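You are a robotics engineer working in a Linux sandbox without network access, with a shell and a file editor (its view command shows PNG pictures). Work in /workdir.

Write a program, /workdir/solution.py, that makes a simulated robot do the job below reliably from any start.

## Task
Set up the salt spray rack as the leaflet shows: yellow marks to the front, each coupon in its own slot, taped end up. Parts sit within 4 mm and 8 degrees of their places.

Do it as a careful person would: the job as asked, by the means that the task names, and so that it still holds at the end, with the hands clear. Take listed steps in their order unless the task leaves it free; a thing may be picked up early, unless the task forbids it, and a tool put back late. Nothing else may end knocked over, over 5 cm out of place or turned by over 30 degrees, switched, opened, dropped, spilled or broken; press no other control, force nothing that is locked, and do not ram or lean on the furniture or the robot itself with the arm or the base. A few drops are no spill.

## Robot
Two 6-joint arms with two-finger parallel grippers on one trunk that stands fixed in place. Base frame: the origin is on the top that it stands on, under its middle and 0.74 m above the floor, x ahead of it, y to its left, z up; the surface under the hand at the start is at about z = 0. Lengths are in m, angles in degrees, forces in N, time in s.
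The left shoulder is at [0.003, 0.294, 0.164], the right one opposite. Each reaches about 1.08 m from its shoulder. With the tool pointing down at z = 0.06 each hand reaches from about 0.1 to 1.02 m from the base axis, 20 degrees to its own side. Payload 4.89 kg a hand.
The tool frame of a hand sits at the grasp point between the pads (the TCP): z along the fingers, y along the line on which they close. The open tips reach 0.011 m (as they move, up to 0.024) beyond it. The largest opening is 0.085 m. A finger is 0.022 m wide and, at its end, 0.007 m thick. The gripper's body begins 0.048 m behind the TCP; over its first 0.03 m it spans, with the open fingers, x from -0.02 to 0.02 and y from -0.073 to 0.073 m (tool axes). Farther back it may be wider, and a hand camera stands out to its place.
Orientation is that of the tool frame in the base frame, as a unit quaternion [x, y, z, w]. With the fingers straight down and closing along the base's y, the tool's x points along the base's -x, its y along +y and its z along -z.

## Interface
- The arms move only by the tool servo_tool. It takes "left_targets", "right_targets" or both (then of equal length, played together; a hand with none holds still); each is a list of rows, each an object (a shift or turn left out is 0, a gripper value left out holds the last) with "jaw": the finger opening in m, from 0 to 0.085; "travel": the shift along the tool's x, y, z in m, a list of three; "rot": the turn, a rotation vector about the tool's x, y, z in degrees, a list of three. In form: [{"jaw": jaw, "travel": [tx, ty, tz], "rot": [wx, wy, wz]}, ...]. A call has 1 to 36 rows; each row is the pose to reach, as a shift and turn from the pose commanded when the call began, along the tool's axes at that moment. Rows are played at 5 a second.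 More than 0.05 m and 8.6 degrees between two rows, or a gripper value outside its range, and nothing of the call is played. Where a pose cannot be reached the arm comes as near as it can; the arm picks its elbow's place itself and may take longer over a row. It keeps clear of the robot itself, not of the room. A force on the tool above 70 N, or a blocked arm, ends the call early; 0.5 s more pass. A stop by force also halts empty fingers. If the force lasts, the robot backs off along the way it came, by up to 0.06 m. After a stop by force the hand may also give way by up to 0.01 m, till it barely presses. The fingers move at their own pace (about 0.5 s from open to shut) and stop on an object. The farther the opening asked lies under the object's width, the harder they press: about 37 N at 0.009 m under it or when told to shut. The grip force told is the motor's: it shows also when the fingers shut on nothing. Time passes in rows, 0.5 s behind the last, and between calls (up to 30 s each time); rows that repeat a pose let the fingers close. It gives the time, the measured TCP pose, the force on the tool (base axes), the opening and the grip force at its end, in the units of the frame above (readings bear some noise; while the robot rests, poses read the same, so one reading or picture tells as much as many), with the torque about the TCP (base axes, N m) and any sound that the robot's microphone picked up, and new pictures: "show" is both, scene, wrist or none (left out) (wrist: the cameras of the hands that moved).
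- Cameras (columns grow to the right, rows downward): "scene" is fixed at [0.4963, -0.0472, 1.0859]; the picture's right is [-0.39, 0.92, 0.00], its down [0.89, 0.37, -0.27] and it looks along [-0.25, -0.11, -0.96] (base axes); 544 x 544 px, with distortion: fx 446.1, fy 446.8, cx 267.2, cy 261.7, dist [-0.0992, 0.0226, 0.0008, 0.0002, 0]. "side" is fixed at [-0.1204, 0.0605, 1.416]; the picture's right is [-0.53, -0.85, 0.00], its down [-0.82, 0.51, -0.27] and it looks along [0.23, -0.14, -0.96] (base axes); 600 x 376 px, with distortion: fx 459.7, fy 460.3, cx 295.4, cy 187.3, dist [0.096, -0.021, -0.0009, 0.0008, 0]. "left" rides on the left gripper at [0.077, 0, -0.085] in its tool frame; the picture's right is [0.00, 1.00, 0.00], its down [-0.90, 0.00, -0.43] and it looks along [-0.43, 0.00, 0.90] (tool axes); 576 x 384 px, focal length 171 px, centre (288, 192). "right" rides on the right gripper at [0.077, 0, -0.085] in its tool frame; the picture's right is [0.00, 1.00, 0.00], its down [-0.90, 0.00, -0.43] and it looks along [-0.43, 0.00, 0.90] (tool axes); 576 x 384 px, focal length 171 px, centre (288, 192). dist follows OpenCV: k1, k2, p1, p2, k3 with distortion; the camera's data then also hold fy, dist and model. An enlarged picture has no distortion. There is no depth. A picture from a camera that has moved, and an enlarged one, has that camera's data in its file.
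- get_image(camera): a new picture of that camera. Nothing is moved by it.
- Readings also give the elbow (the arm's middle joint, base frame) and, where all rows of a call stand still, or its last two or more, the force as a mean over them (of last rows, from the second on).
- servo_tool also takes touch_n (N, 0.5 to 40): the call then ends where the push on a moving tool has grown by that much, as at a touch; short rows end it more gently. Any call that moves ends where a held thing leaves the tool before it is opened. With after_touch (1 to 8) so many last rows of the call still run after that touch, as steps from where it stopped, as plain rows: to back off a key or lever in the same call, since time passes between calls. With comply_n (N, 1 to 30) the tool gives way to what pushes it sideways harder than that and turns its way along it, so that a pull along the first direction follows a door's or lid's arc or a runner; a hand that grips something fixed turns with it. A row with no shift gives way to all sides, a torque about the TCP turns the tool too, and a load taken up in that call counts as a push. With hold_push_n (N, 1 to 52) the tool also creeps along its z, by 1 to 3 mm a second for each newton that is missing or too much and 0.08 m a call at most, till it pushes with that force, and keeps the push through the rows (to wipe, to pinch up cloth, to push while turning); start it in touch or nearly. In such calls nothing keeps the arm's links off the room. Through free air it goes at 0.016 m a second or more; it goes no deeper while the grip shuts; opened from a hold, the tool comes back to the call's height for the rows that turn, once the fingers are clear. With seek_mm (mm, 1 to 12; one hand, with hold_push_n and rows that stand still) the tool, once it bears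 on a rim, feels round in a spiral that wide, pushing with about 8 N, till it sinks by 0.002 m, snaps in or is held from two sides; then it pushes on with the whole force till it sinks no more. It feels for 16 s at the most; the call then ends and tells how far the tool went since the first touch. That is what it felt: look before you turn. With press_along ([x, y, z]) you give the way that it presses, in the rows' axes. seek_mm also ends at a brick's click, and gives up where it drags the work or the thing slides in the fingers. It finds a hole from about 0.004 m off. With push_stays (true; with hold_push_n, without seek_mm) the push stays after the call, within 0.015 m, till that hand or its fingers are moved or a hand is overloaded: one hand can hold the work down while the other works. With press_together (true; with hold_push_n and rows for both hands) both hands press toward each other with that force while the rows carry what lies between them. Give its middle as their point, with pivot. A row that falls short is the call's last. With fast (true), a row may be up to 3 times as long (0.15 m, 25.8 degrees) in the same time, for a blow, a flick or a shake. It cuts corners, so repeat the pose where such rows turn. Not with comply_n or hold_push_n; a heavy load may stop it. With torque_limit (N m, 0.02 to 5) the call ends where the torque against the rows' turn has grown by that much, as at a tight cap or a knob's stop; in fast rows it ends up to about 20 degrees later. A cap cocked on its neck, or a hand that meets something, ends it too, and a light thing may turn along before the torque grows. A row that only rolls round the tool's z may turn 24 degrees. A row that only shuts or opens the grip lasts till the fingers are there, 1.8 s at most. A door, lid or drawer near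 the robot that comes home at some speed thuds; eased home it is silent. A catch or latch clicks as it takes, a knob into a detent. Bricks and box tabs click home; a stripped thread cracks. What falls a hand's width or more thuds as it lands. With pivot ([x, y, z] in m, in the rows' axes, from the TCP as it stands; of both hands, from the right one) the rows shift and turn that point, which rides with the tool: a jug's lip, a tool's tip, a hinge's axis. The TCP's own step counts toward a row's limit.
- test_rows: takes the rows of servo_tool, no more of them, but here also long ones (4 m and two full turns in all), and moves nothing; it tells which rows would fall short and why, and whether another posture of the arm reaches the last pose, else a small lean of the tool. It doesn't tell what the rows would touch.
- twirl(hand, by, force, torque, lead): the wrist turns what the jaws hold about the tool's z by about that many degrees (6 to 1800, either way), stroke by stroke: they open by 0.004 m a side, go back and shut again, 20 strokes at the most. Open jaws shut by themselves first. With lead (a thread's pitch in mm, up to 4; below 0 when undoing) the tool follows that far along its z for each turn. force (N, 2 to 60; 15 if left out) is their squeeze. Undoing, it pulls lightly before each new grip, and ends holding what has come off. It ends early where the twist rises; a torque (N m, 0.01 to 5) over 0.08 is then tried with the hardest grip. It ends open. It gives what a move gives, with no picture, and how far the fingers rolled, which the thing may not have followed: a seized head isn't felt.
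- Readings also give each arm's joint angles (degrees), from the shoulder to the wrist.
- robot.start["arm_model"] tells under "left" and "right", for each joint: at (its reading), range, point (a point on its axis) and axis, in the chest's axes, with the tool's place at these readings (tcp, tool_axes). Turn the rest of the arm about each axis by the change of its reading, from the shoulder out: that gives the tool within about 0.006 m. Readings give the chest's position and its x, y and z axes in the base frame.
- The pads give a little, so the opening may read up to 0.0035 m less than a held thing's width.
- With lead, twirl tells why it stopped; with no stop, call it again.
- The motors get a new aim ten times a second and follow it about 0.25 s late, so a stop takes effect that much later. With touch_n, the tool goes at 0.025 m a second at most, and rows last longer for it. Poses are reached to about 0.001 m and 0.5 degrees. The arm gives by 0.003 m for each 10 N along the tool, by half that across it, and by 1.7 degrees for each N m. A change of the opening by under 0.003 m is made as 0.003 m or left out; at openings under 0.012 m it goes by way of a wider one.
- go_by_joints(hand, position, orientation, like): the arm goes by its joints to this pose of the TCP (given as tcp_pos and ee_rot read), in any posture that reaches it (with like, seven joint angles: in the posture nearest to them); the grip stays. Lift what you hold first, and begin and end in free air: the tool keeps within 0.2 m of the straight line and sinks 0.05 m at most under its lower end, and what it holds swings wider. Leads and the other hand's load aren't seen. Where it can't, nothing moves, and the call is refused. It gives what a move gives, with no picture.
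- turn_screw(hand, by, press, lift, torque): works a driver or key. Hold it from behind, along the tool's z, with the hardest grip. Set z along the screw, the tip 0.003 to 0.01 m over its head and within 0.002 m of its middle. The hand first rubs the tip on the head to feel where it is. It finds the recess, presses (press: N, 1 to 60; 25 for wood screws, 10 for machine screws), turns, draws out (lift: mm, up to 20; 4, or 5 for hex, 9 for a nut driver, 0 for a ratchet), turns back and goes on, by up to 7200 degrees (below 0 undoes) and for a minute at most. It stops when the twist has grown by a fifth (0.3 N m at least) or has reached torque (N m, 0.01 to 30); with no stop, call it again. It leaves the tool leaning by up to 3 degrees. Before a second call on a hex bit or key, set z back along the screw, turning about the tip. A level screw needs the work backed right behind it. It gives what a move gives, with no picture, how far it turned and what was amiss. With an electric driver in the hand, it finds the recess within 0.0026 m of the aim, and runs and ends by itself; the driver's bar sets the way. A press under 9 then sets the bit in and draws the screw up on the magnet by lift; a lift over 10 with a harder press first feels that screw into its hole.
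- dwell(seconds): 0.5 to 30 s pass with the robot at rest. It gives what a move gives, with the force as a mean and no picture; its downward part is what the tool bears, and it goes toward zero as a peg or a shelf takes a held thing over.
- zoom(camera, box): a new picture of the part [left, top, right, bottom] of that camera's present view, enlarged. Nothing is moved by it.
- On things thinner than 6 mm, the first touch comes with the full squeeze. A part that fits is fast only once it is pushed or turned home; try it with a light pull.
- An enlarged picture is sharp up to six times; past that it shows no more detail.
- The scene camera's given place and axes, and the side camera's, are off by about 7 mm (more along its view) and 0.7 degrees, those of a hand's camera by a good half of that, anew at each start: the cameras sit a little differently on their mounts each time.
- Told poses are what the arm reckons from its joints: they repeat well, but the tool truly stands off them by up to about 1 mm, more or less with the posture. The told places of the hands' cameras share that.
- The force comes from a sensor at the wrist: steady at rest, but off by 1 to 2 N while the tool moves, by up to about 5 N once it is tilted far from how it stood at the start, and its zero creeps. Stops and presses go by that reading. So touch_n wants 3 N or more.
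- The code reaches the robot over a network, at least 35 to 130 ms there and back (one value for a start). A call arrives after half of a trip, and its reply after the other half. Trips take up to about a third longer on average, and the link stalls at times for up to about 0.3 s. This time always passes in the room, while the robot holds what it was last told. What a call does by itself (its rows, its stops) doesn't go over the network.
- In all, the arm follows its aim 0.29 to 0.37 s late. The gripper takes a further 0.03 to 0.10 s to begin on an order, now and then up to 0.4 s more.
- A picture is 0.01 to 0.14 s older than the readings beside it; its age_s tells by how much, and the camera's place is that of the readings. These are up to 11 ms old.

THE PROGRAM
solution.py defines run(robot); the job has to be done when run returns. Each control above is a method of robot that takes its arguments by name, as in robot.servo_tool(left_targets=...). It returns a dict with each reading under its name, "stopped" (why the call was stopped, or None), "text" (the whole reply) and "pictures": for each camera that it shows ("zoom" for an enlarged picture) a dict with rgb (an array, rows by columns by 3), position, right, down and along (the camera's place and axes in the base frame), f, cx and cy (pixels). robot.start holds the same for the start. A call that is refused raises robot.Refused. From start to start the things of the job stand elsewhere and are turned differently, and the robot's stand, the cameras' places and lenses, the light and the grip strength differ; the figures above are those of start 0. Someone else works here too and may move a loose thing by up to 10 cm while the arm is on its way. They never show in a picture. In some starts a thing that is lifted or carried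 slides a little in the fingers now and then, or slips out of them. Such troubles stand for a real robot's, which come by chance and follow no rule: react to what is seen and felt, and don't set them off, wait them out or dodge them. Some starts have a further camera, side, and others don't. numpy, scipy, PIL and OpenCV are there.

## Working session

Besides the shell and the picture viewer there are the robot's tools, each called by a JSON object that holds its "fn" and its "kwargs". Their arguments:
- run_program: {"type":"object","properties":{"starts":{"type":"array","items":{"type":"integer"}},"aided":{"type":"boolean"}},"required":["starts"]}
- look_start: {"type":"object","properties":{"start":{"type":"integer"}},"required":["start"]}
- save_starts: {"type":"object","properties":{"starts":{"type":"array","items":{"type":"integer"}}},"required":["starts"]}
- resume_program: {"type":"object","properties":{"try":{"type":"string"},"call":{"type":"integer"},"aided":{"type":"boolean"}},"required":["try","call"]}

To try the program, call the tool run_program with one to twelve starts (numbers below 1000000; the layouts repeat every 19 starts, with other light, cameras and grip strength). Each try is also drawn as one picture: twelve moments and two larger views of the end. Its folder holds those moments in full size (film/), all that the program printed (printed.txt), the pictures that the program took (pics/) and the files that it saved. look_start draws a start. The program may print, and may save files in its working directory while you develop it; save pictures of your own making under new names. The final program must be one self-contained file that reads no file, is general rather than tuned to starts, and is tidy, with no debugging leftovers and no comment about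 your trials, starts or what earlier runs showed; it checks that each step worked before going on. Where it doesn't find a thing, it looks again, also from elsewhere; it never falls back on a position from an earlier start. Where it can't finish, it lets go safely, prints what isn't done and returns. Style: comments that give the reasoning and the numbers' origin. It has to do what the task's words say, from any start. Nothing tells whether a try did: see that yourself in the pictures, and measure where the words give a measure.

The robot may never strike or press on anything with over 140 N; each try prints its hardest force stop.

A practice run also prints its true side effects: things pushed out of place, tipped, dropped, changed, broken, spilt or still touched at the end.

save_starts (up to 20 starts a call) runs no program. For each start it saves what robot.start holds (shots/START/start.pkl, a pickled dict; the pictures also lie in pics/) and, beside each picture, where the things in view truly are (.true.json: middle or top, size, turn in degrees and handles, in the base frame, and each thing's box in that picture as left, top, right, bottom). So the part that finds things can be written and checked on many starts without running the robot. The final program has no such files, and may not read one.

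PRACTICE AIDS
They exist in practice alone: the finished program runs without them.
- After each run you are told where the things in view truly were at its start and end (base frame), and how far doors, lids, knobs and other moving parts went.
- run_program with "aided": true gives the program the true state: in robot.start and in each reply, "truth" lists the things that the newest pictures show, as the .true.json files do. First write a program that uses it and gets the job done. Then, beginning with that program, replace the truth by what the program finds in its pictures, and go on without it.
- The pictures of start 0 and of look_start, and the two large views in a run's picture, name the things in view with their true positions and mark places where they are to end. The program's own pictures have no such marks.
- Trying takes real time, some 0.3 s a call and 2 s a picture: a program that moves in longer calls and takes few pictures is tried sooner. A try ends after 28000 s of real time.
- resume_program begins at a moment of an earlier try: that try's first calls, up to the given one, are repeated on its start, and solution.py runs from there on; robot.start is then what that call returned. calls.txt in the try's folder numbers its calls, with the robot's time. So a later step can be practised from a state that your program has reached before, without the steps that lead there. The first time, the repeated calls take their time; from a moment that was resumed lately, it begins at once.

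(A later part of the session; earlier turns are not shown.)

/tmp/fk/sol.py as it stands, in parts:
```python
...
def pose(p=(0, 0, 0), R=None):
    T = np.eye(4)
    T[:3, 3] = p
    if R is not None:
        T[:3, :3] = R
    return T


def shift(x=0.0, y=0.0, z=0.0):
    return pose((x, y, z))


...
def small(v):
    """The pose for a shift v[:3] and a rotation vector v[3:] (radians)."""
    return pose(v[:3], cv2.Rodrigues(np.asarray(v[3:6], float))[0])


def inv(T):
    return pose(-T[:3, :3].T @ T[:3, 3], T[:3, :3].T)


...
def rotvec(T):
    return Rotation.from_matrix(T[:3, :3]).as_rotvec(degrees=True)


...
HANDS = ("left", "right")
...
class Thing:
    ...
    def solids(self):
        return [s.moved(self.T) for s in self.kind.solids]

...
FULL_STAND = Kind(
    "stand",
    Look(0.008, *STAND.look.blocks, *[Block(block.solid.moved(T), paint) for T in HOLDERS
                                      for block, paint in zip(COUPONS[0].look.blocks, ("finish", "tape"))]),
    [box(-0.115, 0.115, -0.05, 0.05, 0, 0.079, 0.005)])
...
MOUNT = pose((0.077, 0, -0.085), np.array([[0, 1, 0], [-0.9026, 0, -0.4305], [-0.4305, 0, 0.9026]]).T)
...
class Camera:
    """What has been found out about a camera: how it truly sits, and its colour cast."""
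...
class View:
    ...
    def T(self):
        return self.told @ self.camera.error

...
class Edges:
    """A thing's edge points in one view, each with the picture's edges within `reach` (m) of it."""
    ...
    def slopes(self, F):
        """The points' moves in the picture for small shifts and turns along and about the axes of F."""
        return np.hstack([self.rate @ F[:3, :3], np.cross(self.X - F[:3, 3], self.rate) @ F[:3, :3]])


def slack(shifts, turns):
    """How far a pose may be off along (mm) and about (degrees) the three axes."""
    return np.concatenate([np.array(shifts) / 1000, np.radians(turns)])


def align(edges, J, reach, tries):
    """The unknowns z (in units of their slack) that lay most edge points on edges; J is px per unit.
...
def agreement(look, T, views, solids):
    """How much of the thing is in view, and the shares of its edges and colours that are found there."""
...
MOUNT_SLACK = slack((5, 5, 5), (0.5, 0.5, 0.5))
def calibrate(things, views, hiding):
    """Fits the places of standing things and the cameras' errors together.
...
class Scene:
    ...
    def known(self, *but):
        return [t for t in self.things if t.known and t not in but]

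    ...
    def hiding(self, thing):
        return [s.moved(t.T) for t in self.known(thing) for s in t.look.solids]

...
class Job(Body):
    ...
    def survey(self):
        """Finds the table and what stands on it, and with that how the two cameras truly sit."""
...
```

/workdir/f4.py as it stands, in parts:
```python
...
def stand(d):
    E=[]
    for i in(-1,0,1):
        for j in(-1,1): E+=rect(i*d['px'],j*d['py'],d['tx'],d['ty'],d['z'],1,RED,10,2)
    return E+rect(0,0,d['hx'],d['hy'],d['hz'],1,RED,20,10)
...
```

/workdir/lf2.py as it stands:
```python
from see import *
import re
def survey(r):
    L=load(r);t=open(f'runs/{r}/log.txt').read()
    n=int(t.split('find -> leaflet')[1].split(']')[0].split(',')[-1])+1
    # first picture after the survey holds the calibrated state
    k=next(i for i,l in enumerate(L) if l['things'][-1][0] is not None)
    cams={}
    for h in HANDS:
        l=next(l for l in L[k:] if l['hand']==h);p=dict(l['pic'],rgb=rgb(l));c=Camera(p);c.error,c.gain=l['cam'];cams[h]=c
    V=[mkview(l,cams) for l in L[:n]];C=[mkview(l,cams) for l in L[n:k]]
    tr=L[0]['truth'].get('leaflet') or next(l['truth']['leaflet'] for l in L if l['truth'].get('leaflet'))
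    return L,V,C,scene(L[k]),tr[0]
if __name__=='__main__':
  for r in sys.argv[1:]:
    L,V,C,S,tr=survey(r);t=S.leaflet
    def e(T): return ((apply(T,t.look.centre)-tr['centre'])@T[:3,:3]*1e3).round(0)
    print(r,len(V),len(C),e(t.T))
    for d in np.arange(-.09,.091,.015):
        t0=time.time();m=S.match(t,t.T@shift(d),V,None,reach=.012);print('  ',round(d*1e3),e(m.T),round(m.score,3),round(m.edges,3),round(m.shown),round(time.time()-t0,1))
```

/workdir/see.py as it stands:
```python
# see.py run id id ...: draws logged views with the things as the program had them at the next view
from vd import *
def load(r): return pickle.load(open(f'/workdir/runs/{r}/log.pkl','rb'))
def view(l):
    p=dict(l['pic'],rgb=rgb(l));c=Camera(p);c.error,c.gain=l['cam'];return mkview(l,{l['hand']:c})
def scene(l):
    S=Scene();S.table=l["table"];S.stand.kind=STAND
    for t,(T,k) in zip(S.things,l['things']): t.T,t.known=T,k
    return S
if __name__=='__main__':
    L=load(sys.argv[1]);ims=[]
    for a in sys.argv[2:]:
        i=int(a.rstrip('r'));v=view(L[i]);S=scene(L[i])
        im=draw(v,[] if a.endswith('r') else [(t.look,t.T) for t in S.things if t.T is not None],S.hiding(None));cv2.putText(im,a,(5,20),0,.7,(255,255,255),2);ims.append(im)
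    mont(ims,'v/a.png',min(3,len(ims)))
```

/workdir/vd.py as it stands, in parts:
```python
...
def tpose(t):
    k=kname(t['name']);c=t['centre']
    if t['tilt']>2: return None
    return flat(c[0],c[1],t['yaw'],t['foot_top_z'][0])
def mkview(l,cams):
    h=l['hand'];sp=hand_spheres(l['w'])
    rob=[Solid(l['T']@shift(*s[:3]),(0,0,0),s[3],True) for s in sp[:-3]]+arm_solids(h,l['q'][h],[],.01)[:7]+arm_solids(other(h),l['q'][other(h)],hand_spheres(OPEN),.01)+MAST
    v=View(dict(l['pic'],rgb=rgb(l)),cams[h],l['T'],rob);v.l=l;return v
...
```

View /workdir/v/a.png

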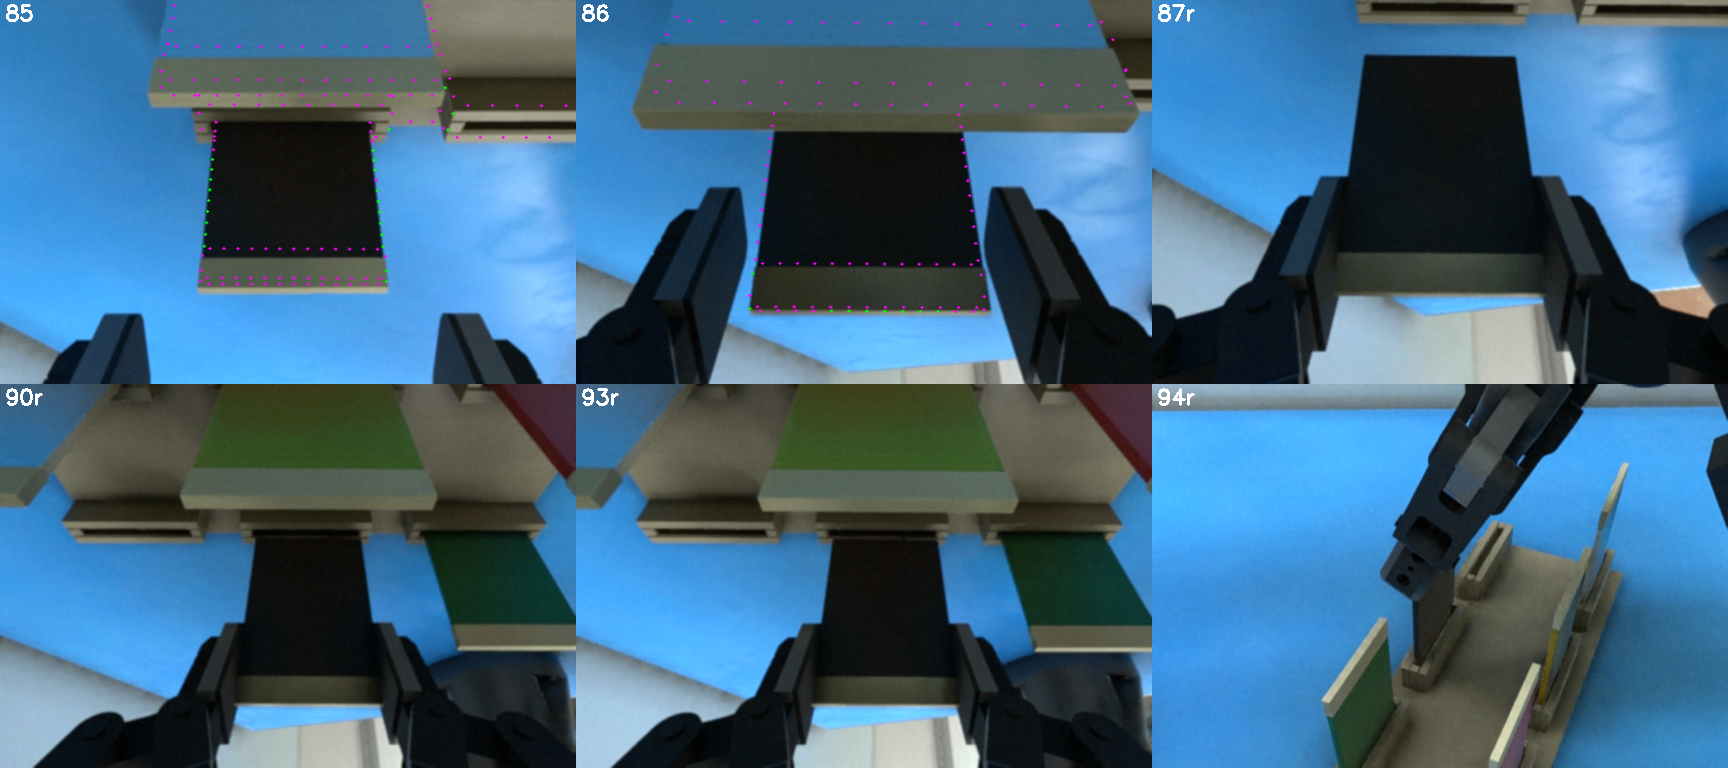

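```bash
cd /workdir; export OMP_NUM_THREADS=1; cat > cal1.py <<'EOF'
from lf2 import *
def truecal(L,h):
    # camera error with all standing things at their true places, from every view of the run
    l=next(l for l in L[::-1] if l['hand']==h);c=Camera(dict(l['pic'],rgb=rgb(l)));c.error,c.gain=l['cam'];c0=c.error.copy()
    items=[]
    for l in L[2:]:
        if l['hand']!=h: continue
        W=[Th(k,tpose(t)) for k,ts in l['truth'].items() for t in ts if t['tilt']<1 and t['foot_top_z'][0]<.005 and k!='leaflet']
        items.append((mkview(l,{h:c}),W))
    items=items[:60]
    for reach in (.008,.004,.004,.002,.002,.001):
        E=[e for v,W in items for w in W for e in [Edges(v,w.look,w.T,[s for o in W if o is not w for s in o.solids()],reach)] if len(e.X)]
        J=np.vstack([np.hstack([-e.slopes(e.view.T)*MOUNT_SLACK,e.slopes(np.eye(4))[:,:3]*.001]) for e in E])
        z=align(E,J,reach,1);c.error=c.error@small(z[:6]*MOUNT_SLACK)
        for v,W in items:
            for w in W: w.T=pose(z[6:]*.001)@w.T
    return c0,c.error,len(items)
f=lambda T:np.r_[T[:3,3]*1e3,rotvec(T)].round(1).tolist()
if __name__=='__main__':
  for r in sys.argv[1:]:
    L=load(r);k=next(i for i,l in enumerate(L) if l['things'][-1][0] is not None)
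    for h in HANDS:
        a,b,n=truecal(L,h);print(r,h,'views',sum(l['hand']==h for l in L[:k]),n,'used',f(a),'diff',f(inv(b)@a),flush=True)
EOF
python3 cal1.py 024_start3817 024_start3809 > o1.txt & python3 cal1.py 024_start3800 024_start3801 > o2.txt; wait; cat o1.txt o2.txt
```

```text
024_start3817 left views 19 60 used [-1.7, 1.5, 0.6, 0.1, 0.1, -0.2] diff [0.2, 3.0, -3.4, 0.1, -0.2, -0.3]
024_start3817 right views 13 60 used [0.3, 1.8, -5.9, -0.3, 0.1, 0.0] diff [-0.4, -0.2, 0.2, -0.0, 0.1, 0.0]
024_start3809 left views 16 31 used [1.2, -0.4, 1.3, -0.0, 0.2, -0.2] diff [0.4, -0.1, 0.5, 0.0, -0.0, -0.0]
024_start3809 right views 12 60 used [-1.5, 3.8, -1.7, 0.2, 0.2, -0.2] diff [-0.1, 0.3, 0.1, 0.0, 0.0, 0.0]
024_start3800 left views 15 42 used [-2.1, 2.2, -1.0, -0.1, -0.1, -0.0] diff [-0.6, 0.3, 0.1, 0.1, 0.1, 0.0]
024_start3800 right views 14 60 used [1.0, 2.6, 1.4, 0.5, 0.3, -0.5] diff [0.4, 0.0, -0.3, -0.0, -0.0, -0.0]
024_start3801 left views 14 60 used [0.8, -1.8, 8.7, 0.5, 0.1, -0.1] diff [0.0, 0.5, 0.0, 0.1, 0.0, -0.0]
024_start3801 right views 14 53 used [-3.5, -1.6, 0.4, 0.1, -0.3, -0.0] diff [-0.2, -0.3, 0.2, -0.0, 0.0, -0.0]
```

```bash
cd /workdir; export OMP_NUM_THREADS=1; grep -n "find ->" runs/024_start3817/log.txt | head -16 | sed 's/\[0, 1, 2[0-9, ]*, \([0-9]*\)\]/[0..\1]/' | cut -c1-150; cat > cal2.py <<'EOF'
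from cal1 import *
L=load('024_start3817');k=next(i for i,l in enumerate(L) if l['things'][-1][0] is not None)
for i,l in enumerate(L[:k+1]):
    if l['hand']=='left': print(i,f(l['cam'][0]),(l['T']@MOUNT)[:3,3].round(2),l['pic']['f'].__round__())
L,V,C,S,tr=survey('024_start3817');V=V+C
S.stand.kind=FULL_STAND
for t in S.things[10:]: t.known=False
cam=next(v.camera for v in V if v.l['hand']=='left')
for i in range(3):
    calibrate(S.known(),V,S.hiding);print(f(cam.error))
e0=cam.error.copy()
def sc(): return [round(float(np.mean([agreement(t.look,t.T,[v for v in V if v.camera is cam],S.hiding(t))[1]])),2) for t in S.known()]
print(sc())
cam.error=e0@shift(0,-.003,.0034);print(sc())
for i in range(2):
    calibrate(S.known(),V,S.hiding);print(f(cam.error),sc())
EOF
python3 cal2.py
```

```text
2:  37.9   find -> funnel True 0.40 [0..10] [312, 75, 36] tilt 0 yaw 0 ERR [-2.8  0.7  0. ] true tilt 0 yaw 10 
3:  37.9   find -> funnel True 0.32 [0..10] [132, 76, 36] tilt 0 yaw 0 ERR [-4.9  1.7  0. ] true tilt 0 yaw -53 
4:  37.9   find -> leaflet True 0.60 [0..10] [577, 36, 130] tilt 0 yaw -88 [5s]
5:  37.9   find -> base True 0.39 [0..10] [169, 247, 17] tilt 0 yaw 5 ERR [-1.8  1.5  0. ] true tilt 0 yaw 5 [8s]
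6:  37.9   find -> stand True 0.63 [0..10] [394, 493, 40] tilt 0 yaw 66 ERR [-1.   2.8 29.6] true tilt 0 yaw -114 [7s]
7:  37.9   find -> rest True 0.49 [0..10] [409, -158, 17] tilt 0 yaw 90 ERR [-1.3  1.8  0. ] true tilt 0 yaw -90 [4s]
8:  37.9   find -> comb True 0.50 [0..10] [286, -238, 13] tilt 0 yaw -101 ERR [-1.2  1.6  0.2] true tilt 0 yaw -101 
9:  37.9   find -> comb True 0.48 [0..10] [18, -116, 13] tilt 0 yaw 135 ERR [-1.2  0.4  0.2] true tilt 0 yaw 135 
10:  37.9   find -> collector True 0.42 [0..10] [271, -113, 37] tilt 0 yaw 0 ERR [-1.   1.  -0.8] true tilt 0 yaw 41 
11:  37.9   find -> collector True 0.34 [0..10] [257, -9, 37] tilt 0 yaw 0 ERR [-1.7  0.8 -0.8] true tilt 0 yaw -143 
68: 432.6    find -> comb True 0.46 [54, 55, 56] [128, 241, 34] tilt 0 yaw 5 ERR [ 1.1 -0.3  2.7] true tilt 0 yaw 5 
97: 538.8    find -> purple True 0.52 [73, 74, 75] [213, 290, 61] tilt 23 yaw -175 ERR [2.  0.2 3. ] true tilt 23 yaw -175 
179: 841.6   find -> stand True 0.33 [132, 133, 134] [395, 492, 10] tilt 0 yaw -114 ERR [-0.2  1.8 -0.1] true tilt 0 yaw -114 [3s]
181: 859.6    find -> stand True 0.33 [135, 136, 137] [396, 492, 10] tilt 0 yaw -114 ERR [ 0.5  1.8 -0.1] true tilt 0 yaw -114 [2s]
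186: 876.7   find -> black True 0.37 [138, 139, 140] [390, 490, 21] tilt 89 yaw -114 ERR [ 0.5 -0.4 -0.7] true tilt 90 yaw -114 
189: 891.7    find -> black True 0.32 [141, 142, 143] [391, 490, 24] tilt 90 yaw -114 ERR [1.1 0.4 2.3] true tilt 90 yaw -114 
0 [0.0, 0.0, 0.0, 0.0, 0.0, 0.0] [0.37 0.47 0.48] 171
2 [0.0, 0.0, 0.0, 0.0, 0.0, 0.0] [0.38 0.34 0.44] 311
3 [0.0, 0.0, 0.0, 0.0, 0.0, 0.0] [0.45 0.58 0.56] 347
7 [0.0, 0.0, 0.0, 0.0, 0.0, 0.0] [0.28 0.54 0.46] 358
8 [0.0, 0.0, 0.0, 0.0, 0.0, 0.0] [0.58 0.51 0.34] 290
9 [0.0, 0.0, 0.0, 0.0, 0.0, 0.0] [0.37 0.41 0.52] 276
14 [0.8, -1.8, 2.4, -0.1, -0.2, -0.3] [0.26 0.64 0.42] 417
15 [0.8, -1.8, 2.4, -0.1, -0.2, -0.3] [0.66 0.28 0.55] 333
16 [0.8, -1.8, 2.4, -0.1, -0.2, -0.3] [-0.06  0.17  0.47] 284
17 [0.8, -1.8, 2.4, -0.1, -0.2, -0.3] [0.03 0.12 0.49] 308
18 [0.8, -1.8, 2.4, -0.1, -0.2, -0.3] [ 0.68 -0.1   0.46] 293
19 [0.8, -1.8, 2.4, -0.1, -0.2, -0.3] [ 0.02 -0.18  0.52] 281
20 [0.8, -1.8, 2.4, -0.1, -0.2, -0.3] [ 0.22 -0.26  0.32] 292
21 [0.8, -1.8, 2.4, -0.1, -0.2, -0.3] [0.02 0.68 0.54] 485
22 [0.8, -1.8, 2.4, -0.1, -0.2, -0.3] [-0.    0.58  0.54] 318
28 [-1.6, 2.6, 1.0, 0.3, 0.1, -0.2] [0.23 0.41 0.29] 294
29 [-1.6, 2.6, 1.0, 0.3, 0.1, -0.2] [0.29 0.12 0.29] 326
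30 [-1.6, 2.6, 1.0, 0.3, 0.1, -0.2] [0.42 0.32 0.31] 381
31 [-1.6, 2.6, 1.0, 0.3, 0.1, -0.2] [0.53 0.6  0.31] 470
[-1.3, 1.3, 0.5, 0.1, 0.1, -0.2]
[-1.3, 1.3, 0.5, 0.1, 0.1, -0.2]
[-1.3, 1.3, 0.5, 0.1, 0.1, -0.2]
[0.53, 0.41, 0.36, 0.48, 0.44, 0.46, 0.47, 0.45, 0.42, 0.4]
[0.53, 0.37, 0.33, 0.33, 0.31, 0.41, 0.47, 0.4, 0.36, 0.37]
[-1.3, 1.3, 0.5, 0.1, 0.1, -0.2] [0.53, 0.41, 0.36, 0.48, 0.44, 0.46, 0.47, 0.45, 0.42, 0.4]
[-1.3, 1.3, 0.5, 0.1, 0.1, -0.2] [0.53, 0.41, 0.36, 0.48, 0.44, 0.46, 0.47, 0.45, 0.42, 0.4]
```

```bash
cd /workdir; export OMP_NUM_THREADS=1; cat > cal3.py <<'EOF'
from cal1 import *
L=load(sys.argv[1]);h=sys.argv[2]
for i,l in enumerate(L[:int(sys.argv[3])]):
    if l['hand']!=h or i<2: continue
    c=Camera(dict(l['pic'],rgb=rgb(l)));c.error,c.gain=L[-1]['cam'] if L[-1]['hand']==h else next(m for m in L[::-1] if m['hand']==h)['cam']
    v=mkview(l,{h:c});e0=c.error.copy()
    W=[Th(k,tpose(t)) for k,ts in l['truth'].items() for t in ts if t['tilt']<1 and t['foot_top_z'][0]<.02 and k!='leaflet']
    P=slack((5,5,5),(0,0,0))
    try:
      for reach in (.008,.004,.002,.001):
        E=[e for w in W for e in [Edges(v,w.look,w.T,[s for o in W if o is not w for s in o.solids()],reach)] if len(e.X)]
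        z=align(E,np.vstack([-e.slopes(v.T)*P for e in E]),reach,12);c.error=c.error@small(z*P)
    except ValueError: continue
    d=(c.error-e0)[:3,3]*1e3
    print(i,'cam',d.round(1),'world',(v.T[:3,:3]@d).round(1),'q',l['q'][h].round(),'z',round(v.T[2,3],2),sum(len(e.X) for e in E),round(np.mean([agreement(w.look,w.T,[v],[])[1] for w in W if agreement(w.look,w.T,[v],[])[0]>20] or [0]),2))
EOF
python3 cal3.py 024_start3817 left 92
```

```text
2 cam [-3.1 -0.9  2.7] world [ 1.6 -3.5 -1.8] q [-26.  -9. 103.  55.  66.  13.] z 0.44 1215 0.63
3 cam [0.3 0.2 6.2] world [ 0.3 -1.1 -6.1] q [ -26.  -15.   91.   83.  105. -117.] z 0.55 622 0.44
7 cam [-1.   0.8  3.8] world [-1.  -1.6 -3.5] q [-28. -25. 108.  65. 116. -75.] z 0.46 69 0.62
8 cam [ 3.7 -0.9  2.6] world [ 2.2 -3.7 -1.7] q [ -28.    5.   88.   66.   71. -160.] z 0.34 1647 0.46
9 cam [-3.1 -1.1  0.4] world [ 0.5 -3.3 -0.1] q [-26.  -4.  84.  40.  87.   3.] z 0.52 1282 0.52
15 cam [2.5 2.1 5. ] world [-2.5 -2.5 -4.8] q [ -7.  -4.  92. 115.  69. 159.] z 0.55 150 0.69
16 cam [ 3.  -2.7  3.4] world [-0.2  1.1 -5.2] q [ 81. -46. 115.  90. 108.  98.] z 0.47 1182 0.58
17 cam [-0.5 -0.5  5.5] world [-1.5  0.6 -5.3] q [ 88. -22.  99.  73.  95. -85.] z 0.48 805 0.54
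18 cam [1.1 0.5 2.7] world [-1.9  0.6 -2.2] q [ 30.  37.  35.  70.  96. 165.] z 0.46 472 0.56
19 cam [ 1.2 -3.4  4. ] world [-0.9  2.9 -4.4] q [76. 26. 40. 49. 98. 70.] z 0.52 2011 0.47
20 cam [ 1.6 -1.   2.4] world [ 2.1  1.2 -2. ] q [ 69.  26.  79. 134. 124.  54.] z 0.32 123 0.58
22 cam [-1.9 -1.2  1. ] world [ 0.4 -2.  -1.3] q [-111.  -37.  106.   68.  121.  -59.] z 0.54 90 0.61
28 cam [-1.5  1.7  1.2] world [ 1.3 -2.2  0.2] q [-33. -30. 131.  69.  79. -57.] z 0.29 712 0.39
29 cam [ 0.7 -3.3  2.2] world [-3.4 -0.1 -2.1] q [ 21.  -3. 112.  75.  94.  67.] z 0.29 445 0.6
30 cam [-0.2 -3.1  2.6] world [-2.6  1.2 -2.9] q [  2.   2. 107.  91. 118.  19.] z 0.31 752 0.47
31 cam [-0.3  0.4  2.1] world [-0.4 -1.5 -1.4] q [-26.  17.  86.  70.  94. -80.] z 0.31 950 0.46
40 cam [ 0.2 -2.   3.2] world [-1.7 -1.5 -3. ] q [ 64.   5. 130. 145.  62. 111.] z 0.23 200 0.69
41 cam [ 0.3 -1.8  2.7] world [-1.7 -1.2 -2.6] q [ 64.   5. 130. 145.  62. 111.] z 0.23 192 0.75
42 cam [ 0.6 -2.   2.6] world [-2.  -1.1 -2.4] q [ 70.  21. 129. 163.  63. 118.] z 0.14 106 0.68
44 cam [-2.4 -2.2  4.7] world [-2.6  2.3 -4.6] q [ 47. -23. 146.  99. 108. -33.] z 0.2 193 0.38
45 cam [-0.8 -2.1  3.8] world [-1.   2.3 -3.7] q [ 47. -23. 146.  99. 108. -33.] z 0.2 498 0.35
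46 cam [-2.  -2.2  4.6] world [-2.2  2.4 -4.4] q [ 47. -18. 148. 104. 108. -33.] z 0.17 158 0.48
47 cam [-1.8 -2.2  4.2] world [-2.   2.4 -4. ] q [ 48. -16. 149. 108. 108. -33.] z 0.16 137 0.46
49 cam [-2.2 -2.3  4.7] world [-2.4  2.5 -4.6] q [ 48. -18. 148. 105. 108. -32.] z 0.17 157 0.46
51 cam [-2.1 -2.6  4.3] world [-2.3  2.7 -4.2] q [ 47. -20. 149. 105. 108. -34.] z 0.17 158 0.45
53 cam [-0.7 -2.3  2.1] world [-0.9  2.3 -1.9] q [ 52. -19. 138.  94. 106. -30.] z 0.23 465 0.5
54 cam [-0.1 -2.9  2.8] world [-1.   2.1 -3.3] q [ 55. -20. 131.  96. 104.  19.] z 0.26 521 0.55
55 cam [ 0.4 -1.1  2.9] world [-1.2  0.6 -2.8] q [ 33.  -7. 123.  83.  88. -71.] z 0.24 506 0.53
56 cam [ 2.1 -1.7  2.4] world [-2.4  0.4 -2.7] q [ 50. -11. 123.  80. 101. 163.] z 0.2 487 0.6
65 cam [ 2.  -2.2  1.3] world [-0.6 -1.9 -2.5] q [-20.   1. 124. 102. 111. 140.] z 0.16 1177 0.42
66 cam [ 2.  -2.7  3. ] world [-1.6 -1.4 -4. ] q [-20.   1. 124. 102. 111. 140.] z 0.15 258 0.49
67 cam [ 1.  -3.1  2.5] world [-0.5 -0.9 -4. ] q [-24.   1. 132. 115. 110. 135.] z 0.11 170 0.36
68 cam [ 1.7 -3.   2.9] world [-1.1 -1.3 -4.2] q [-24.  -3. 129. 107. 111. 135.] z 0.15 126 0.51
69 cam [ 0.7 -2.8  1.7] world [-0.6 -1.5 -3. ] q [  5. -49. 151. 100.  98. 100.] z 0.19 660 0.37
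70 cam [ 0.9 -2.8  2.1] world [-0.8 -1.2 -3.3] q [  5. -49. 151. 100.  98. 100.] z 0.19 1063 0.43
71 cam [ 0.9 -3.1  1.7] world [-0.7 -1.7 -3.1] q [  6. -48. 152. 103.  98. 101.] z 0.18 581 0.35
72 cam [ 0.7 -3.1  1.7] world [-0.5 -1.8 -3.1] q [ 10. -45. 149. 102.  98. 106.] z 0.2 280 0.36
73 cam [ 1.5 -2.8  3.2] world [-1.4  0.6 -4.2] q [ 30. -37. 136.  92. 110. 113.] z 0.25 302 0.4
74 cam [ 2.3 -1.7  2. ] world [-2.1 -1.2 -2.5] q [ 19. -13. 123.  77. 101. 163.] z 0.22 379 0.45
75 cam [-0.3 -2.9  3. ] world [ 1.5  2.7 -2.8] q [ 75. -17. 141. 103. 132.  18.] z 0.22 544 0.42
84 cam [ 1.3 -2.1  2.7] world [-1.4 -0.8 -3.3] q [-28.   7. 118. 105. 113. 132.] z 0.16 867 0.36
85 cam [ 1.3 -3.   2.5] world [-0.8 -1.1 -3.9] q [-28.   7. 118. 105. 113. 132.] z 0.16 156 0.58
86 cam [ 0.7 -3.2  2.2] world [-0.1 -0.7 -3.9] q [-31.   8. 126. 117. 112. 128.] z 0.11 113 0.46
87 cam [ 1.7 -2.6  3.5] world [-1.8 -1.1 -4.2] q [-31.   3. 123. 110. 112. 128.] z 0.15 21 0.74
88 cam [ 0.9 -2.5  2.9] world [-1.1 -0.5 -3.7] q [-24.  -3. 129. 107. 110. 136.] z 0.14 311 0.5
89 cam [ 1.3 -1.8  1.5] world [-0.6 -1.1 -2.4] q [-24.  -3. 129. 107. 110. 136.] z 0.15 934 0.36
90 cam [ 0.9 -2.3  2.6] world [-0.9 -0.5 -3.4] q [-24.  -1. 131. 110. 110. 136.] z 0.13 280 0.42
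91 cam [ 0.9 -3.   3. ] world [-0.9 -0.6 -4.3] q [-24.   1. 132. 114. 110. 136.] z 0.11 214 0.38
```

```bash
cd /workdir && ls && wc -l src/*.py && cat mk.sh && cat ed.py
```

```text
E12r.pkl
aid1.py
an.sh
cal1.py
cal2.py
cal3.py
chk.py
chk2.py
chk3.py
chk4.py
col1.py
dbg1.py
dbg2.py
dbg3.py
dev.py
devtail.py
e1.py
e1fit.pkl
e2.py
e3.py
e4.py
e4b.py
e5.py
e6.py
ed.py
exp_common.py
f2.py
f3.py
f4.py
fake.py
fake2.py
fd.py
feas.py
fitdims.py
gd.py
gs.py
gs2.py
hb.pkl
hb.py
hb2.py
hb3.py
hb4.py
lay.py
lf.py
lf2.py
lf3.py
lf4.py
lg.sh
looks_tmp.py
mk.sh
mont.py
nr.py
nr2.py
o1.txt
o2.txt
o3.txt
paints.pkl
pf.py
pf2.py
pics
rb.pkl
rb.py
rb2.py
rb3.py
runs
see.py
see2.py
shots
solution.py
src
src_old
src_v2
src_v3
src_v4
start0
sv.py
t1.py
t10.py
t11.py
t12.py
t13.py
t14.py
t15.py
t16.py
t2.py
t3.py
t4.py
t5.py
t6.py
t7.py
t8.py
t9.pkl
t9.py
tab.py
tables.pkl
tb.py
v
vd.py
wb.py
why.py
why2.py
   103 src/10_geom.py
    73 src/20_kin.py
   141 src/30_solids.py
    46 src/33_paints.py
    83 src/35_looks.py
   167 src/40_parts.py
    80 src/50_arms.py
   168 src/55_plan.py
   253 src/60_views.py
   104 src/65_search.py
   222 src/70_scene.py
   241 src/75_body.py
   194 src/80_planner.py
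   421 src/90_job.py
  2296 total
#!/bin/bash
# mk.sh [extra files]: builds solution.py
cd /workdir && cat src/*.py "$@" > solution.py && python3 -c "import ast;ast.parse(open('solution.py').read())" && wc -l solution.py
def sub(f,a,b,n=1):
    s=open('/workdir/src/'+f).read();assert s.count(a)>=1,(f,a);assert n==0 or s.count(a)==n,(f,a,s.count(a));open('/workdir/src/'+f,'w').write(s.replace(a,b))
def cut(f,a,b,new):
    s=open('/workdir/src/'+f).read();i=s.index(a);j=s.index(b,i) if b else len(s);open('/workdir/src/'+f,'w').write(s[:i]+new+s[j:])
```

```bash
cd /workdir && cat src/10_geom.py src/20_kin.py src/30_solids.py
```

```text
"""Sets up the salt spray rack as its leaflet shows.

1. The hand cameras sweep the table. Things are found by their colours and measured by fitting their
   edges, which also tells how the two cameras truly sit.
2. In the leaflet's order (combs, coupons from the back row to the front, collectors, funnels) each part
   gets the hand and grasp that have room at both ends. It is measured again before it is gripped and in
   the fingers, is let into its seat by touch, and is looked at once it has been let go.
3. A part that has moved or slipped out is searched for and taken up as it lies, if need be by way of a
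   stop on the table. At the end the rack is looked over from all sides.
"""
from collections import Counter, namedtuple
from contextlib import suppress
from copy import copy
from functools import cached_property

import cv2
import numpy as np
from scipy.optimize import linear_sum_assignment
from scipy.spatial.transform import Rotation

# ------------------------------------------------------------------ poses
# A pose is a 4 x 4 matrix; lengths are in m, angles in degrees.


def pose(p=(0, 0, 0), R=None):
    T = np.eye(4)
    T[:3, 3] = p
    if R is not None:
        T[:3, :3] = R
    return T


def shift(x=0.0, y=0.0, z=0.0):
    return pose((x, y, z))


def turn(axis, angle):
    return pose(R=Rotation.from_euler(axis, angle, degrees=True).as_matrix())


def flat(x, y, yaw, z=0.0):
    """The pose of something that stands upright."""
    return shift(x, y, z) @ turn("z", yaw)


def small(v):
    """The pose for a shift v[:3] and a rotation vector v[3:] (radians)."""
    return pose(v[:3], cv2.Rodrigues(np.asarray(v[3:6], float))[0])


def inv(T):
    return pose(-T[:3, :3].T @ T[:3, 3], T[:3, :3].T)


def apply(T, P):
    return np.asarray(P, float) @ T[:3, :3].T + T[:3, 3]


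def rotvec(T):
    return Rotation.from_matrix(T[:3, :3]).as_rotvec(degrees=True)


def yaw_of(T):
    return np.degrees(np.arctan2(T[1, 0], T[0, 0]))


def norm(v):
    return np.linalg.norm(v, axis=-1)


def unit(v):
    v = np.asarray(v, float)
    return v / np.maximum(norm(v), 1e-12)[..., None]


def angle(a, b):
    return np.degrees(np.arccos(np.clip(unit(a) @ unit(b), -1, 1)))


def gap(A, B):
    """How far apart two poses are: (m, degrees)."""
    return norm(A[:3, 3] - B[:3, 3]), norm(rotvec(inv(A) @ B))


def between(A, B, t):
    R = Rotation.from_rotvec(t * rotvec(inv(A) @ B), degrees=True).as_matrix()
    return pose(A[:3, 3] + t * (B[:3, 3] - A[:3, 3]), A[:3, :3] @ R)


def frame(p, z, x):
    """The pose at p with this z axis and the x axis as near to x as can be."""
    z = unit(z)
    x = unit(np.asarray(x, float) - z * (z @ np.asarray(x, float)))
    return pose(p, np.column_stack([x, np.cross(z, x), z]))


def grid(area, step, z):
    """Points at the height z all over an area, given by its near, far, right and left edge."""
    near, far, right, left = area
    return np.stack(np.meshgrid(np.arange(near, far, step), np.arange(right, left, step), z), -1).reshape(-1, 3)


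DOWN = turn("y", 180)  # the tool's fingers straight down


# ------------------------------------------------------------------ the arms
# Link lengths are those of robot.start["arm_model"] with its joints turned to
# zero. The left arm is the mirror image of the right one. q holds the six
# moving joints (the third of the seven readings is always 0).
HANDS = ("left", "right")
MIRROR = {"left": np.array([1.0, -1.0, 1.0]), "right": np.ones(3)}
ARM_FOOT = np.array([0.06, -0.42, 0.164])
UPPER, FORE, ASIDE, WRIST, TOOL = 0.425, 0.392, 0.134, 0.100, 0.242
# The joints' ranges less a few degrees; the fifth also keeps off its two
# singular postures (0 and 180) and the elbow off the stretched one.
Q_LOW = np.array([-160.0, -90.0, 14.0, -60.0, 15.0, -171.0])
Q_HIGH = np.array([160.0, 105.0, 161.0, 265.0, 165.0, 171.0])
UP = np.array([0.0, 0.0, 1.0])


def other(hand):
    return "left" if hand == "right" else "right"


def skeleton(hand, Q):
    """For rows of joint angles: the tool poses and the links' axes as capsules."""
    q1, q2, q3, q4, q5, q6 = np.radians(np.atleast_2d(Q)).T[:, :, None]
    u = np.cos(q1) * [1, 0, 0] + np.sin(q1) * [0, 1, 0]
    a = np.cross(UP, u)
    elbow = ARM_FOOT + UPPER * (np.sin(q2) * u + np.cos(q2) * UP)
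    wrist = elbow + FORE * (np.sin(q2 + q3) * u + np.cos(q2 + q3) * UP)
    pitch = q2 + q3 - q4
    link = np.cos(pitch) * u - np.sin(pitch) * UP
    z = np.cos(q5) * a + np.sin(q5) * np.cross(a, link)
    x = -np.cos(q6) * link - np.sin(q6) * np.cross(z, link)
    hub = wrist + ASIDE * a + WRIST * link
    ends = np.stack([
        ARM_FOOT - 0.10 * UP + 0 * a, ARM_FOOT + 0.02 * UP + 0 * a,  # foot
        ARM_FOOT + 0 * a, ARM_FOOT + 0.155 * a,                      # shoulder
        ARM_FOOT + 0.138 * a, elbow + 0.138 * a,                     # upper arm
        elbow + 0.155 * a, elbow + 0.02 * a,                         # elbow
        elbow + 0.007 * a, wrist + 0.007 * a,                        # forearm
        wrist - 0.02 * a, wrist + ASIDE * a,                         # wrist 1
        wrist + ASIDE * a - 0.03 * link, hub,                        # wrist 2
        hub - 0.03 * z, hub + 0.10 * z], 1)                          # wrist 3
    m = MIRROR[hand]
    T = np.zeros((len(u), 4, 4))
    T[:, :3, 0], T[:, :3, 2], T[:, :3, 3], T[:, 3, 3] = x * m, z * m, (hub + TOOL * z) * m, 1
    T[:, :3, 1] = np.cross(T[:, :3, 2], T[:, :3, 0])
    return T, (ends * m).reshape(len(u), -1, 2, 3)


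LINK_RADII = np.array([0.070, 0.064, 0.054, 0.062, 0.043, 0.044, 0.044, 0.042])


def solve_arm(hand, T):
    """Joint angles (elbow up, as at the start) for tool poses; NaN where there are none."""
    T = np.reshape(T, (-1, 4, 4))
    m = MIRROR[hand]
    x, z = T[:, :3, 0] * m, T[:, :3, 2] * m
    hub = T[:, :3, 3] * m - TOOL * z - ARM_FOOT
    with np.errstate(invalid="ignore", divide="ignore"):
        q1 = np.arctan2(hub[:, 1], hub[:, 0]) - np.arcsin(ASIDE / np.hypot(hub[:, 0], hub[:, 1]))
        u = np.stack([np.cos(q1), np.sin(q1), 0 * q1], 1)
        a = np.cross(UP, u)
        q5 = np.arccos(np.clip(np.sum(z * a, 1), -1, 1))
        link = unit(np.cross(z, a))
        pitch = np.arctan2(-link[:, 2], np.sum(link * u, 1))
        wrist = hub - WRIST * link
        r, h = np.sum(wrist * u, 1), wrist[:, 2]
        q3 = np.arccos((r * r + h * h - UPPER ** 2 - FORE ** 2) / (2 * UPPER * FORE))
        q2 = np.arctan2(r, h) - np.arctan2(FORE * np.sin(q3), UPPER + FORE * np.cos(q3))
        q6 = np.arctan2(-np.sum(x * np.cross(z, link), 1), -np.sum(x * link, 1))
    Q = np.degrees(np.stack([np.arctan2(u[:, 1], u[:, 0]), q2, q3, q2 + q3 - pitch, q5, q6], 1))
    Q[~np.all((Q >= Q_LOW) & (Q <= Q_HIGH), 1)] = np.nan
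    return Q


# ------------------------------------------------------------------ solids
class Solid:
    """A box or an upright cylinder about the pose T, grown all round by `skin`."""

    def __init__(self, T, half, skin=0.0, round_=False):
        self.T, self.half, self.skin, self.round = T, np.asarray(half, float), skin, round_
        self.reach = np.abs(T[:3, :3]) @ self.half + skin

    def moved(self, T, skin=0.0):
        return Solid(T @ self.T, self.half, self.skin + skin, self.round)

    def distance(self, P):
        d = np.abs((P - self.T[:3, 3]) @ self.T[:3, :3])
        if self.round:
            d = np.stack([np.hypot(d[..., 0], d[..., 1]), d[..., 2]], -1) - self.half[1:]
        else:
            d = d - self.half
        return norm(np.maximum(d, 0)) + np.minimum(d.max(-1), 0) - self.skin

    def blocks(self, eye, P):
        """Which of the sight lines from `eye` to the points P pass through the solid."""
        a = (eye - self.T[:3, 3]) @ self.T[:3, :3]
        d = (P - eye) @ self.T[:3, :3] + 1e-12
        h = self.half + self.skin
        t = (np.stack([-h, h])[:, None] - a) / d
        near, far = t.min(0), t.max(0)
        if self.round:
            A, B = np.sum(d[:, :2] ** 2, 1), d[:, :2] @ a[:2]
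            root = B * B - A * (a[:2] @ a[:2] - h[0] ** 2)
            s = np.sqrt(np.maximum(root, 0))
            near[:, 0], far[:, 0] = (-B - s) / A, np.where(root > 0, (-B + s) / A, -1)
        return np.maximum(near.max(1), 0) < np.minimum(far.min(1), 1)


def box(x0, x1, y0, y1, z0, z1, skin=0.0):
    return Solid(shift((x0 + x1) / 2, (y0 + y1) / 2, (z0 + z1) / 2),
                 ((x1 - x0) / 2, (y1 - y0) / 2, (z1 - z0) / 2), skin)


def drum(r, z0, z1, x=0.0, y=0.0):
    return Solid(shift(x, y, (z0 + z1) / 2), (r, r, (z1 - z0) / 2), round_=True)


def rod(a, b, r):
    a, b = np.asarray(a, float), np.asarray(b, float)
    T = frame((a + b) / 2, b - a + 1e-9, (0.6, 0.7, 0.123))
    return Solid(T, (0, 0, norm(b - a) / 2), r, round_=True)


def grown(solids, skin):
    return [s.moved(np.eye(4), skin) for s in solids]


FAR = 0.05  # clearances are not told apart beyond this


def clearance(solids, P, r):
    """The least gap between the solids and spheres (P: n x m x 3, radii r), for each of the n."""
    r = np.broadcast_to(r, P.shape[:2])
    least = np.full(P.shape[:2], FAR)
    low, high = (P - r[..., None]).min(0) - FAR, (P + r[..., None]).max(0) + FAR
    for s in solids:
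        m = np.all((s.T[:3, 3] + s.reach > low) & (s.T[:3, 3] - s.reach < high), 1)
        if m.any():
            least[:, m] = np.minimum(least[:, m], s.distance(P[:, m]) - r[:, m])
    return least.min(1)


# ------------------------------------------------------------------ the robot's body
# The camera mast between the arms (foot, plate, pole, head), measured in pictures.
MAST = [drum(0.048, 0, 0.08), box(-0.118, 0.078, -0.028, 0.028, 0.07, 0.112),
        rod((-0.005, 0, 0.10), (-0.155, 0, 0.75), 0.024), box(-0.19, -0.05, -0.10, 0.10, 0.75, 0.97)]
FEET = {hand: [drum(*size, *(ARM_FOOT * MIRROR[hand])[:2]) for size in ((0.078, 0, 0.05), (0.07, 0.05, 0.23))]
        for hand in HANDS}
FIXED = MAST + FEET["left"] + FEET["right"]
OPEN = 0.085


def tip_reach(jaw):
    """How far the tips stand beyond the TCP: they swing on links 57.5 mm long."""
    return np.sqrt(0.0575 ** 2 - (0.037 - (OPEN - jaw) / 2) ** 2) - 0.033


def hand_spheres(jaw):
    """The gripper as spheres (x, y, z, r in the tool frame); the first PADS are the fingers."""
    w, t = jaw / 2, tip_reach(jaw)
    knuckle = np.array([w + 0.024, t - 0.052])
    corner = np.array([np.interp(jaw, [0, 0.032, OPEN], v)
                       for v in ([0.052, 0.058, 0.062], [-0.062, -0.070, -0.084])])
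    side = [(x, w + 0.0036, t - 0.0036, 0.0036) for x in (-0.0078, 0, 0.0078)]
    side += [(x, w + 0.0068, t - z, 0.0068) for x in (-0.005, 0.005)
             for z in (0.012, 0.019, 0.026, 0.033)]
    pads = [(x, s * y, z, r) for s in (-1, 1) for x, y, z, r in side]
    side = [(x, w + y, t - z, 0.008) for x in (-0.0065, 0.0065)
            for y, z in ((0.008, 0.043), (0.016, 0.051), (0.024, 0.051))]
    side += [(0, *(knuckle + k * (corner - knuckle)), 0.015) for k in (0.3, 0.65, 1)]
    side += [(x, 0.013 + k * (w - 0.006), -0.078 + k * (t + 0.032), 0.008)
             for x in (-0.012, 0.012) for k in (0.5, 0.75)]
    side += [(0, 0.015, -0.068, 0.022), (0, 0.028, -0.088, 0.022),   # palm
             (-0.041, 0.008, -0.094, 0.019), (-0.041, 0.008, -0.110, 0.019)]  # box at its back
    rest = [(x, s * y, z, r) for s in (-1, 1) for x, y, z, r in side]
    rest += [(0, 0, -0.128, 0.044), (0.052, 0, -0.114, 0.012), (0.081, 0, -0.098, 0.024)]  # camera
    return np.array(pads + rest)


PADS = 22
# The links that move, as spheres strung along their capsules.
_STRUNG = [(i, t) for i, n in enumerate((0, 5, 12, 5, 14, 6, 5, 5)) for t in np.linspace(0, 1, n)]
LINK_OF, ALONG = np.array([i for i, _ in _STRUNG]), np.array([t for _, t in _STRUNG])
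SHOULDER = LINK_OF + ALONG <= 2
# The joints' housings at the ends of upper arm and forearm stand out this much more (measured by touch).
BULGES = {(2, 0): 0.033, (2, 1): 0.036, (4, 0): 0.032, (4, 1): 0.016}
BULGE = np.array([BULGES.get(sphere, 0) for sphere in _STRUNG])


def link_spheres(links):
    a, b = links[:, LINK_OF, 0], links[:, LINK_OF, 1]
    return a + ALONG[:, None] * (b - a), LINK_RADII[LINK_OF]


def carried(T, spheres):
    return spheres[:, :3] @ T[:, :3, :3].transpose(0, 2, 1) + T[:, None, :3, 3], spheres[:, 3]


def to_links(links, which, P, r):
    """The least gap between spheres and some links of the same arm, posture by posture."""
    least = np.full(len(P), FAR)
    for i in which:
        a, d = links[:, i, :1], links[:, i, 1:] - links[:, i, :1]
        t = np.clip(np.sum((P - a) * d, -1) / np.sum(d * d, -1), 0, 1)
        least = np.minimum(least, (norm(P - a - t[..., None] * d) - r).min(1) - LINK_RADII[i])
    return least


def arm_solids(hand, q, spheres, skin=0.0):
    """An arm with its gripper, as an obstacle for the other arm or for a camera."""
    T, links = skeleton(hand, q)
    solids = [rod(a, b, r + skin) for (a, b), r in zip(links[0], LINK_RADII)]
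    return solids + [Solid(T[0] @ shift(*s[:3]), (0, 0, 0), s[3] + skin, True) for s in spheres]
```

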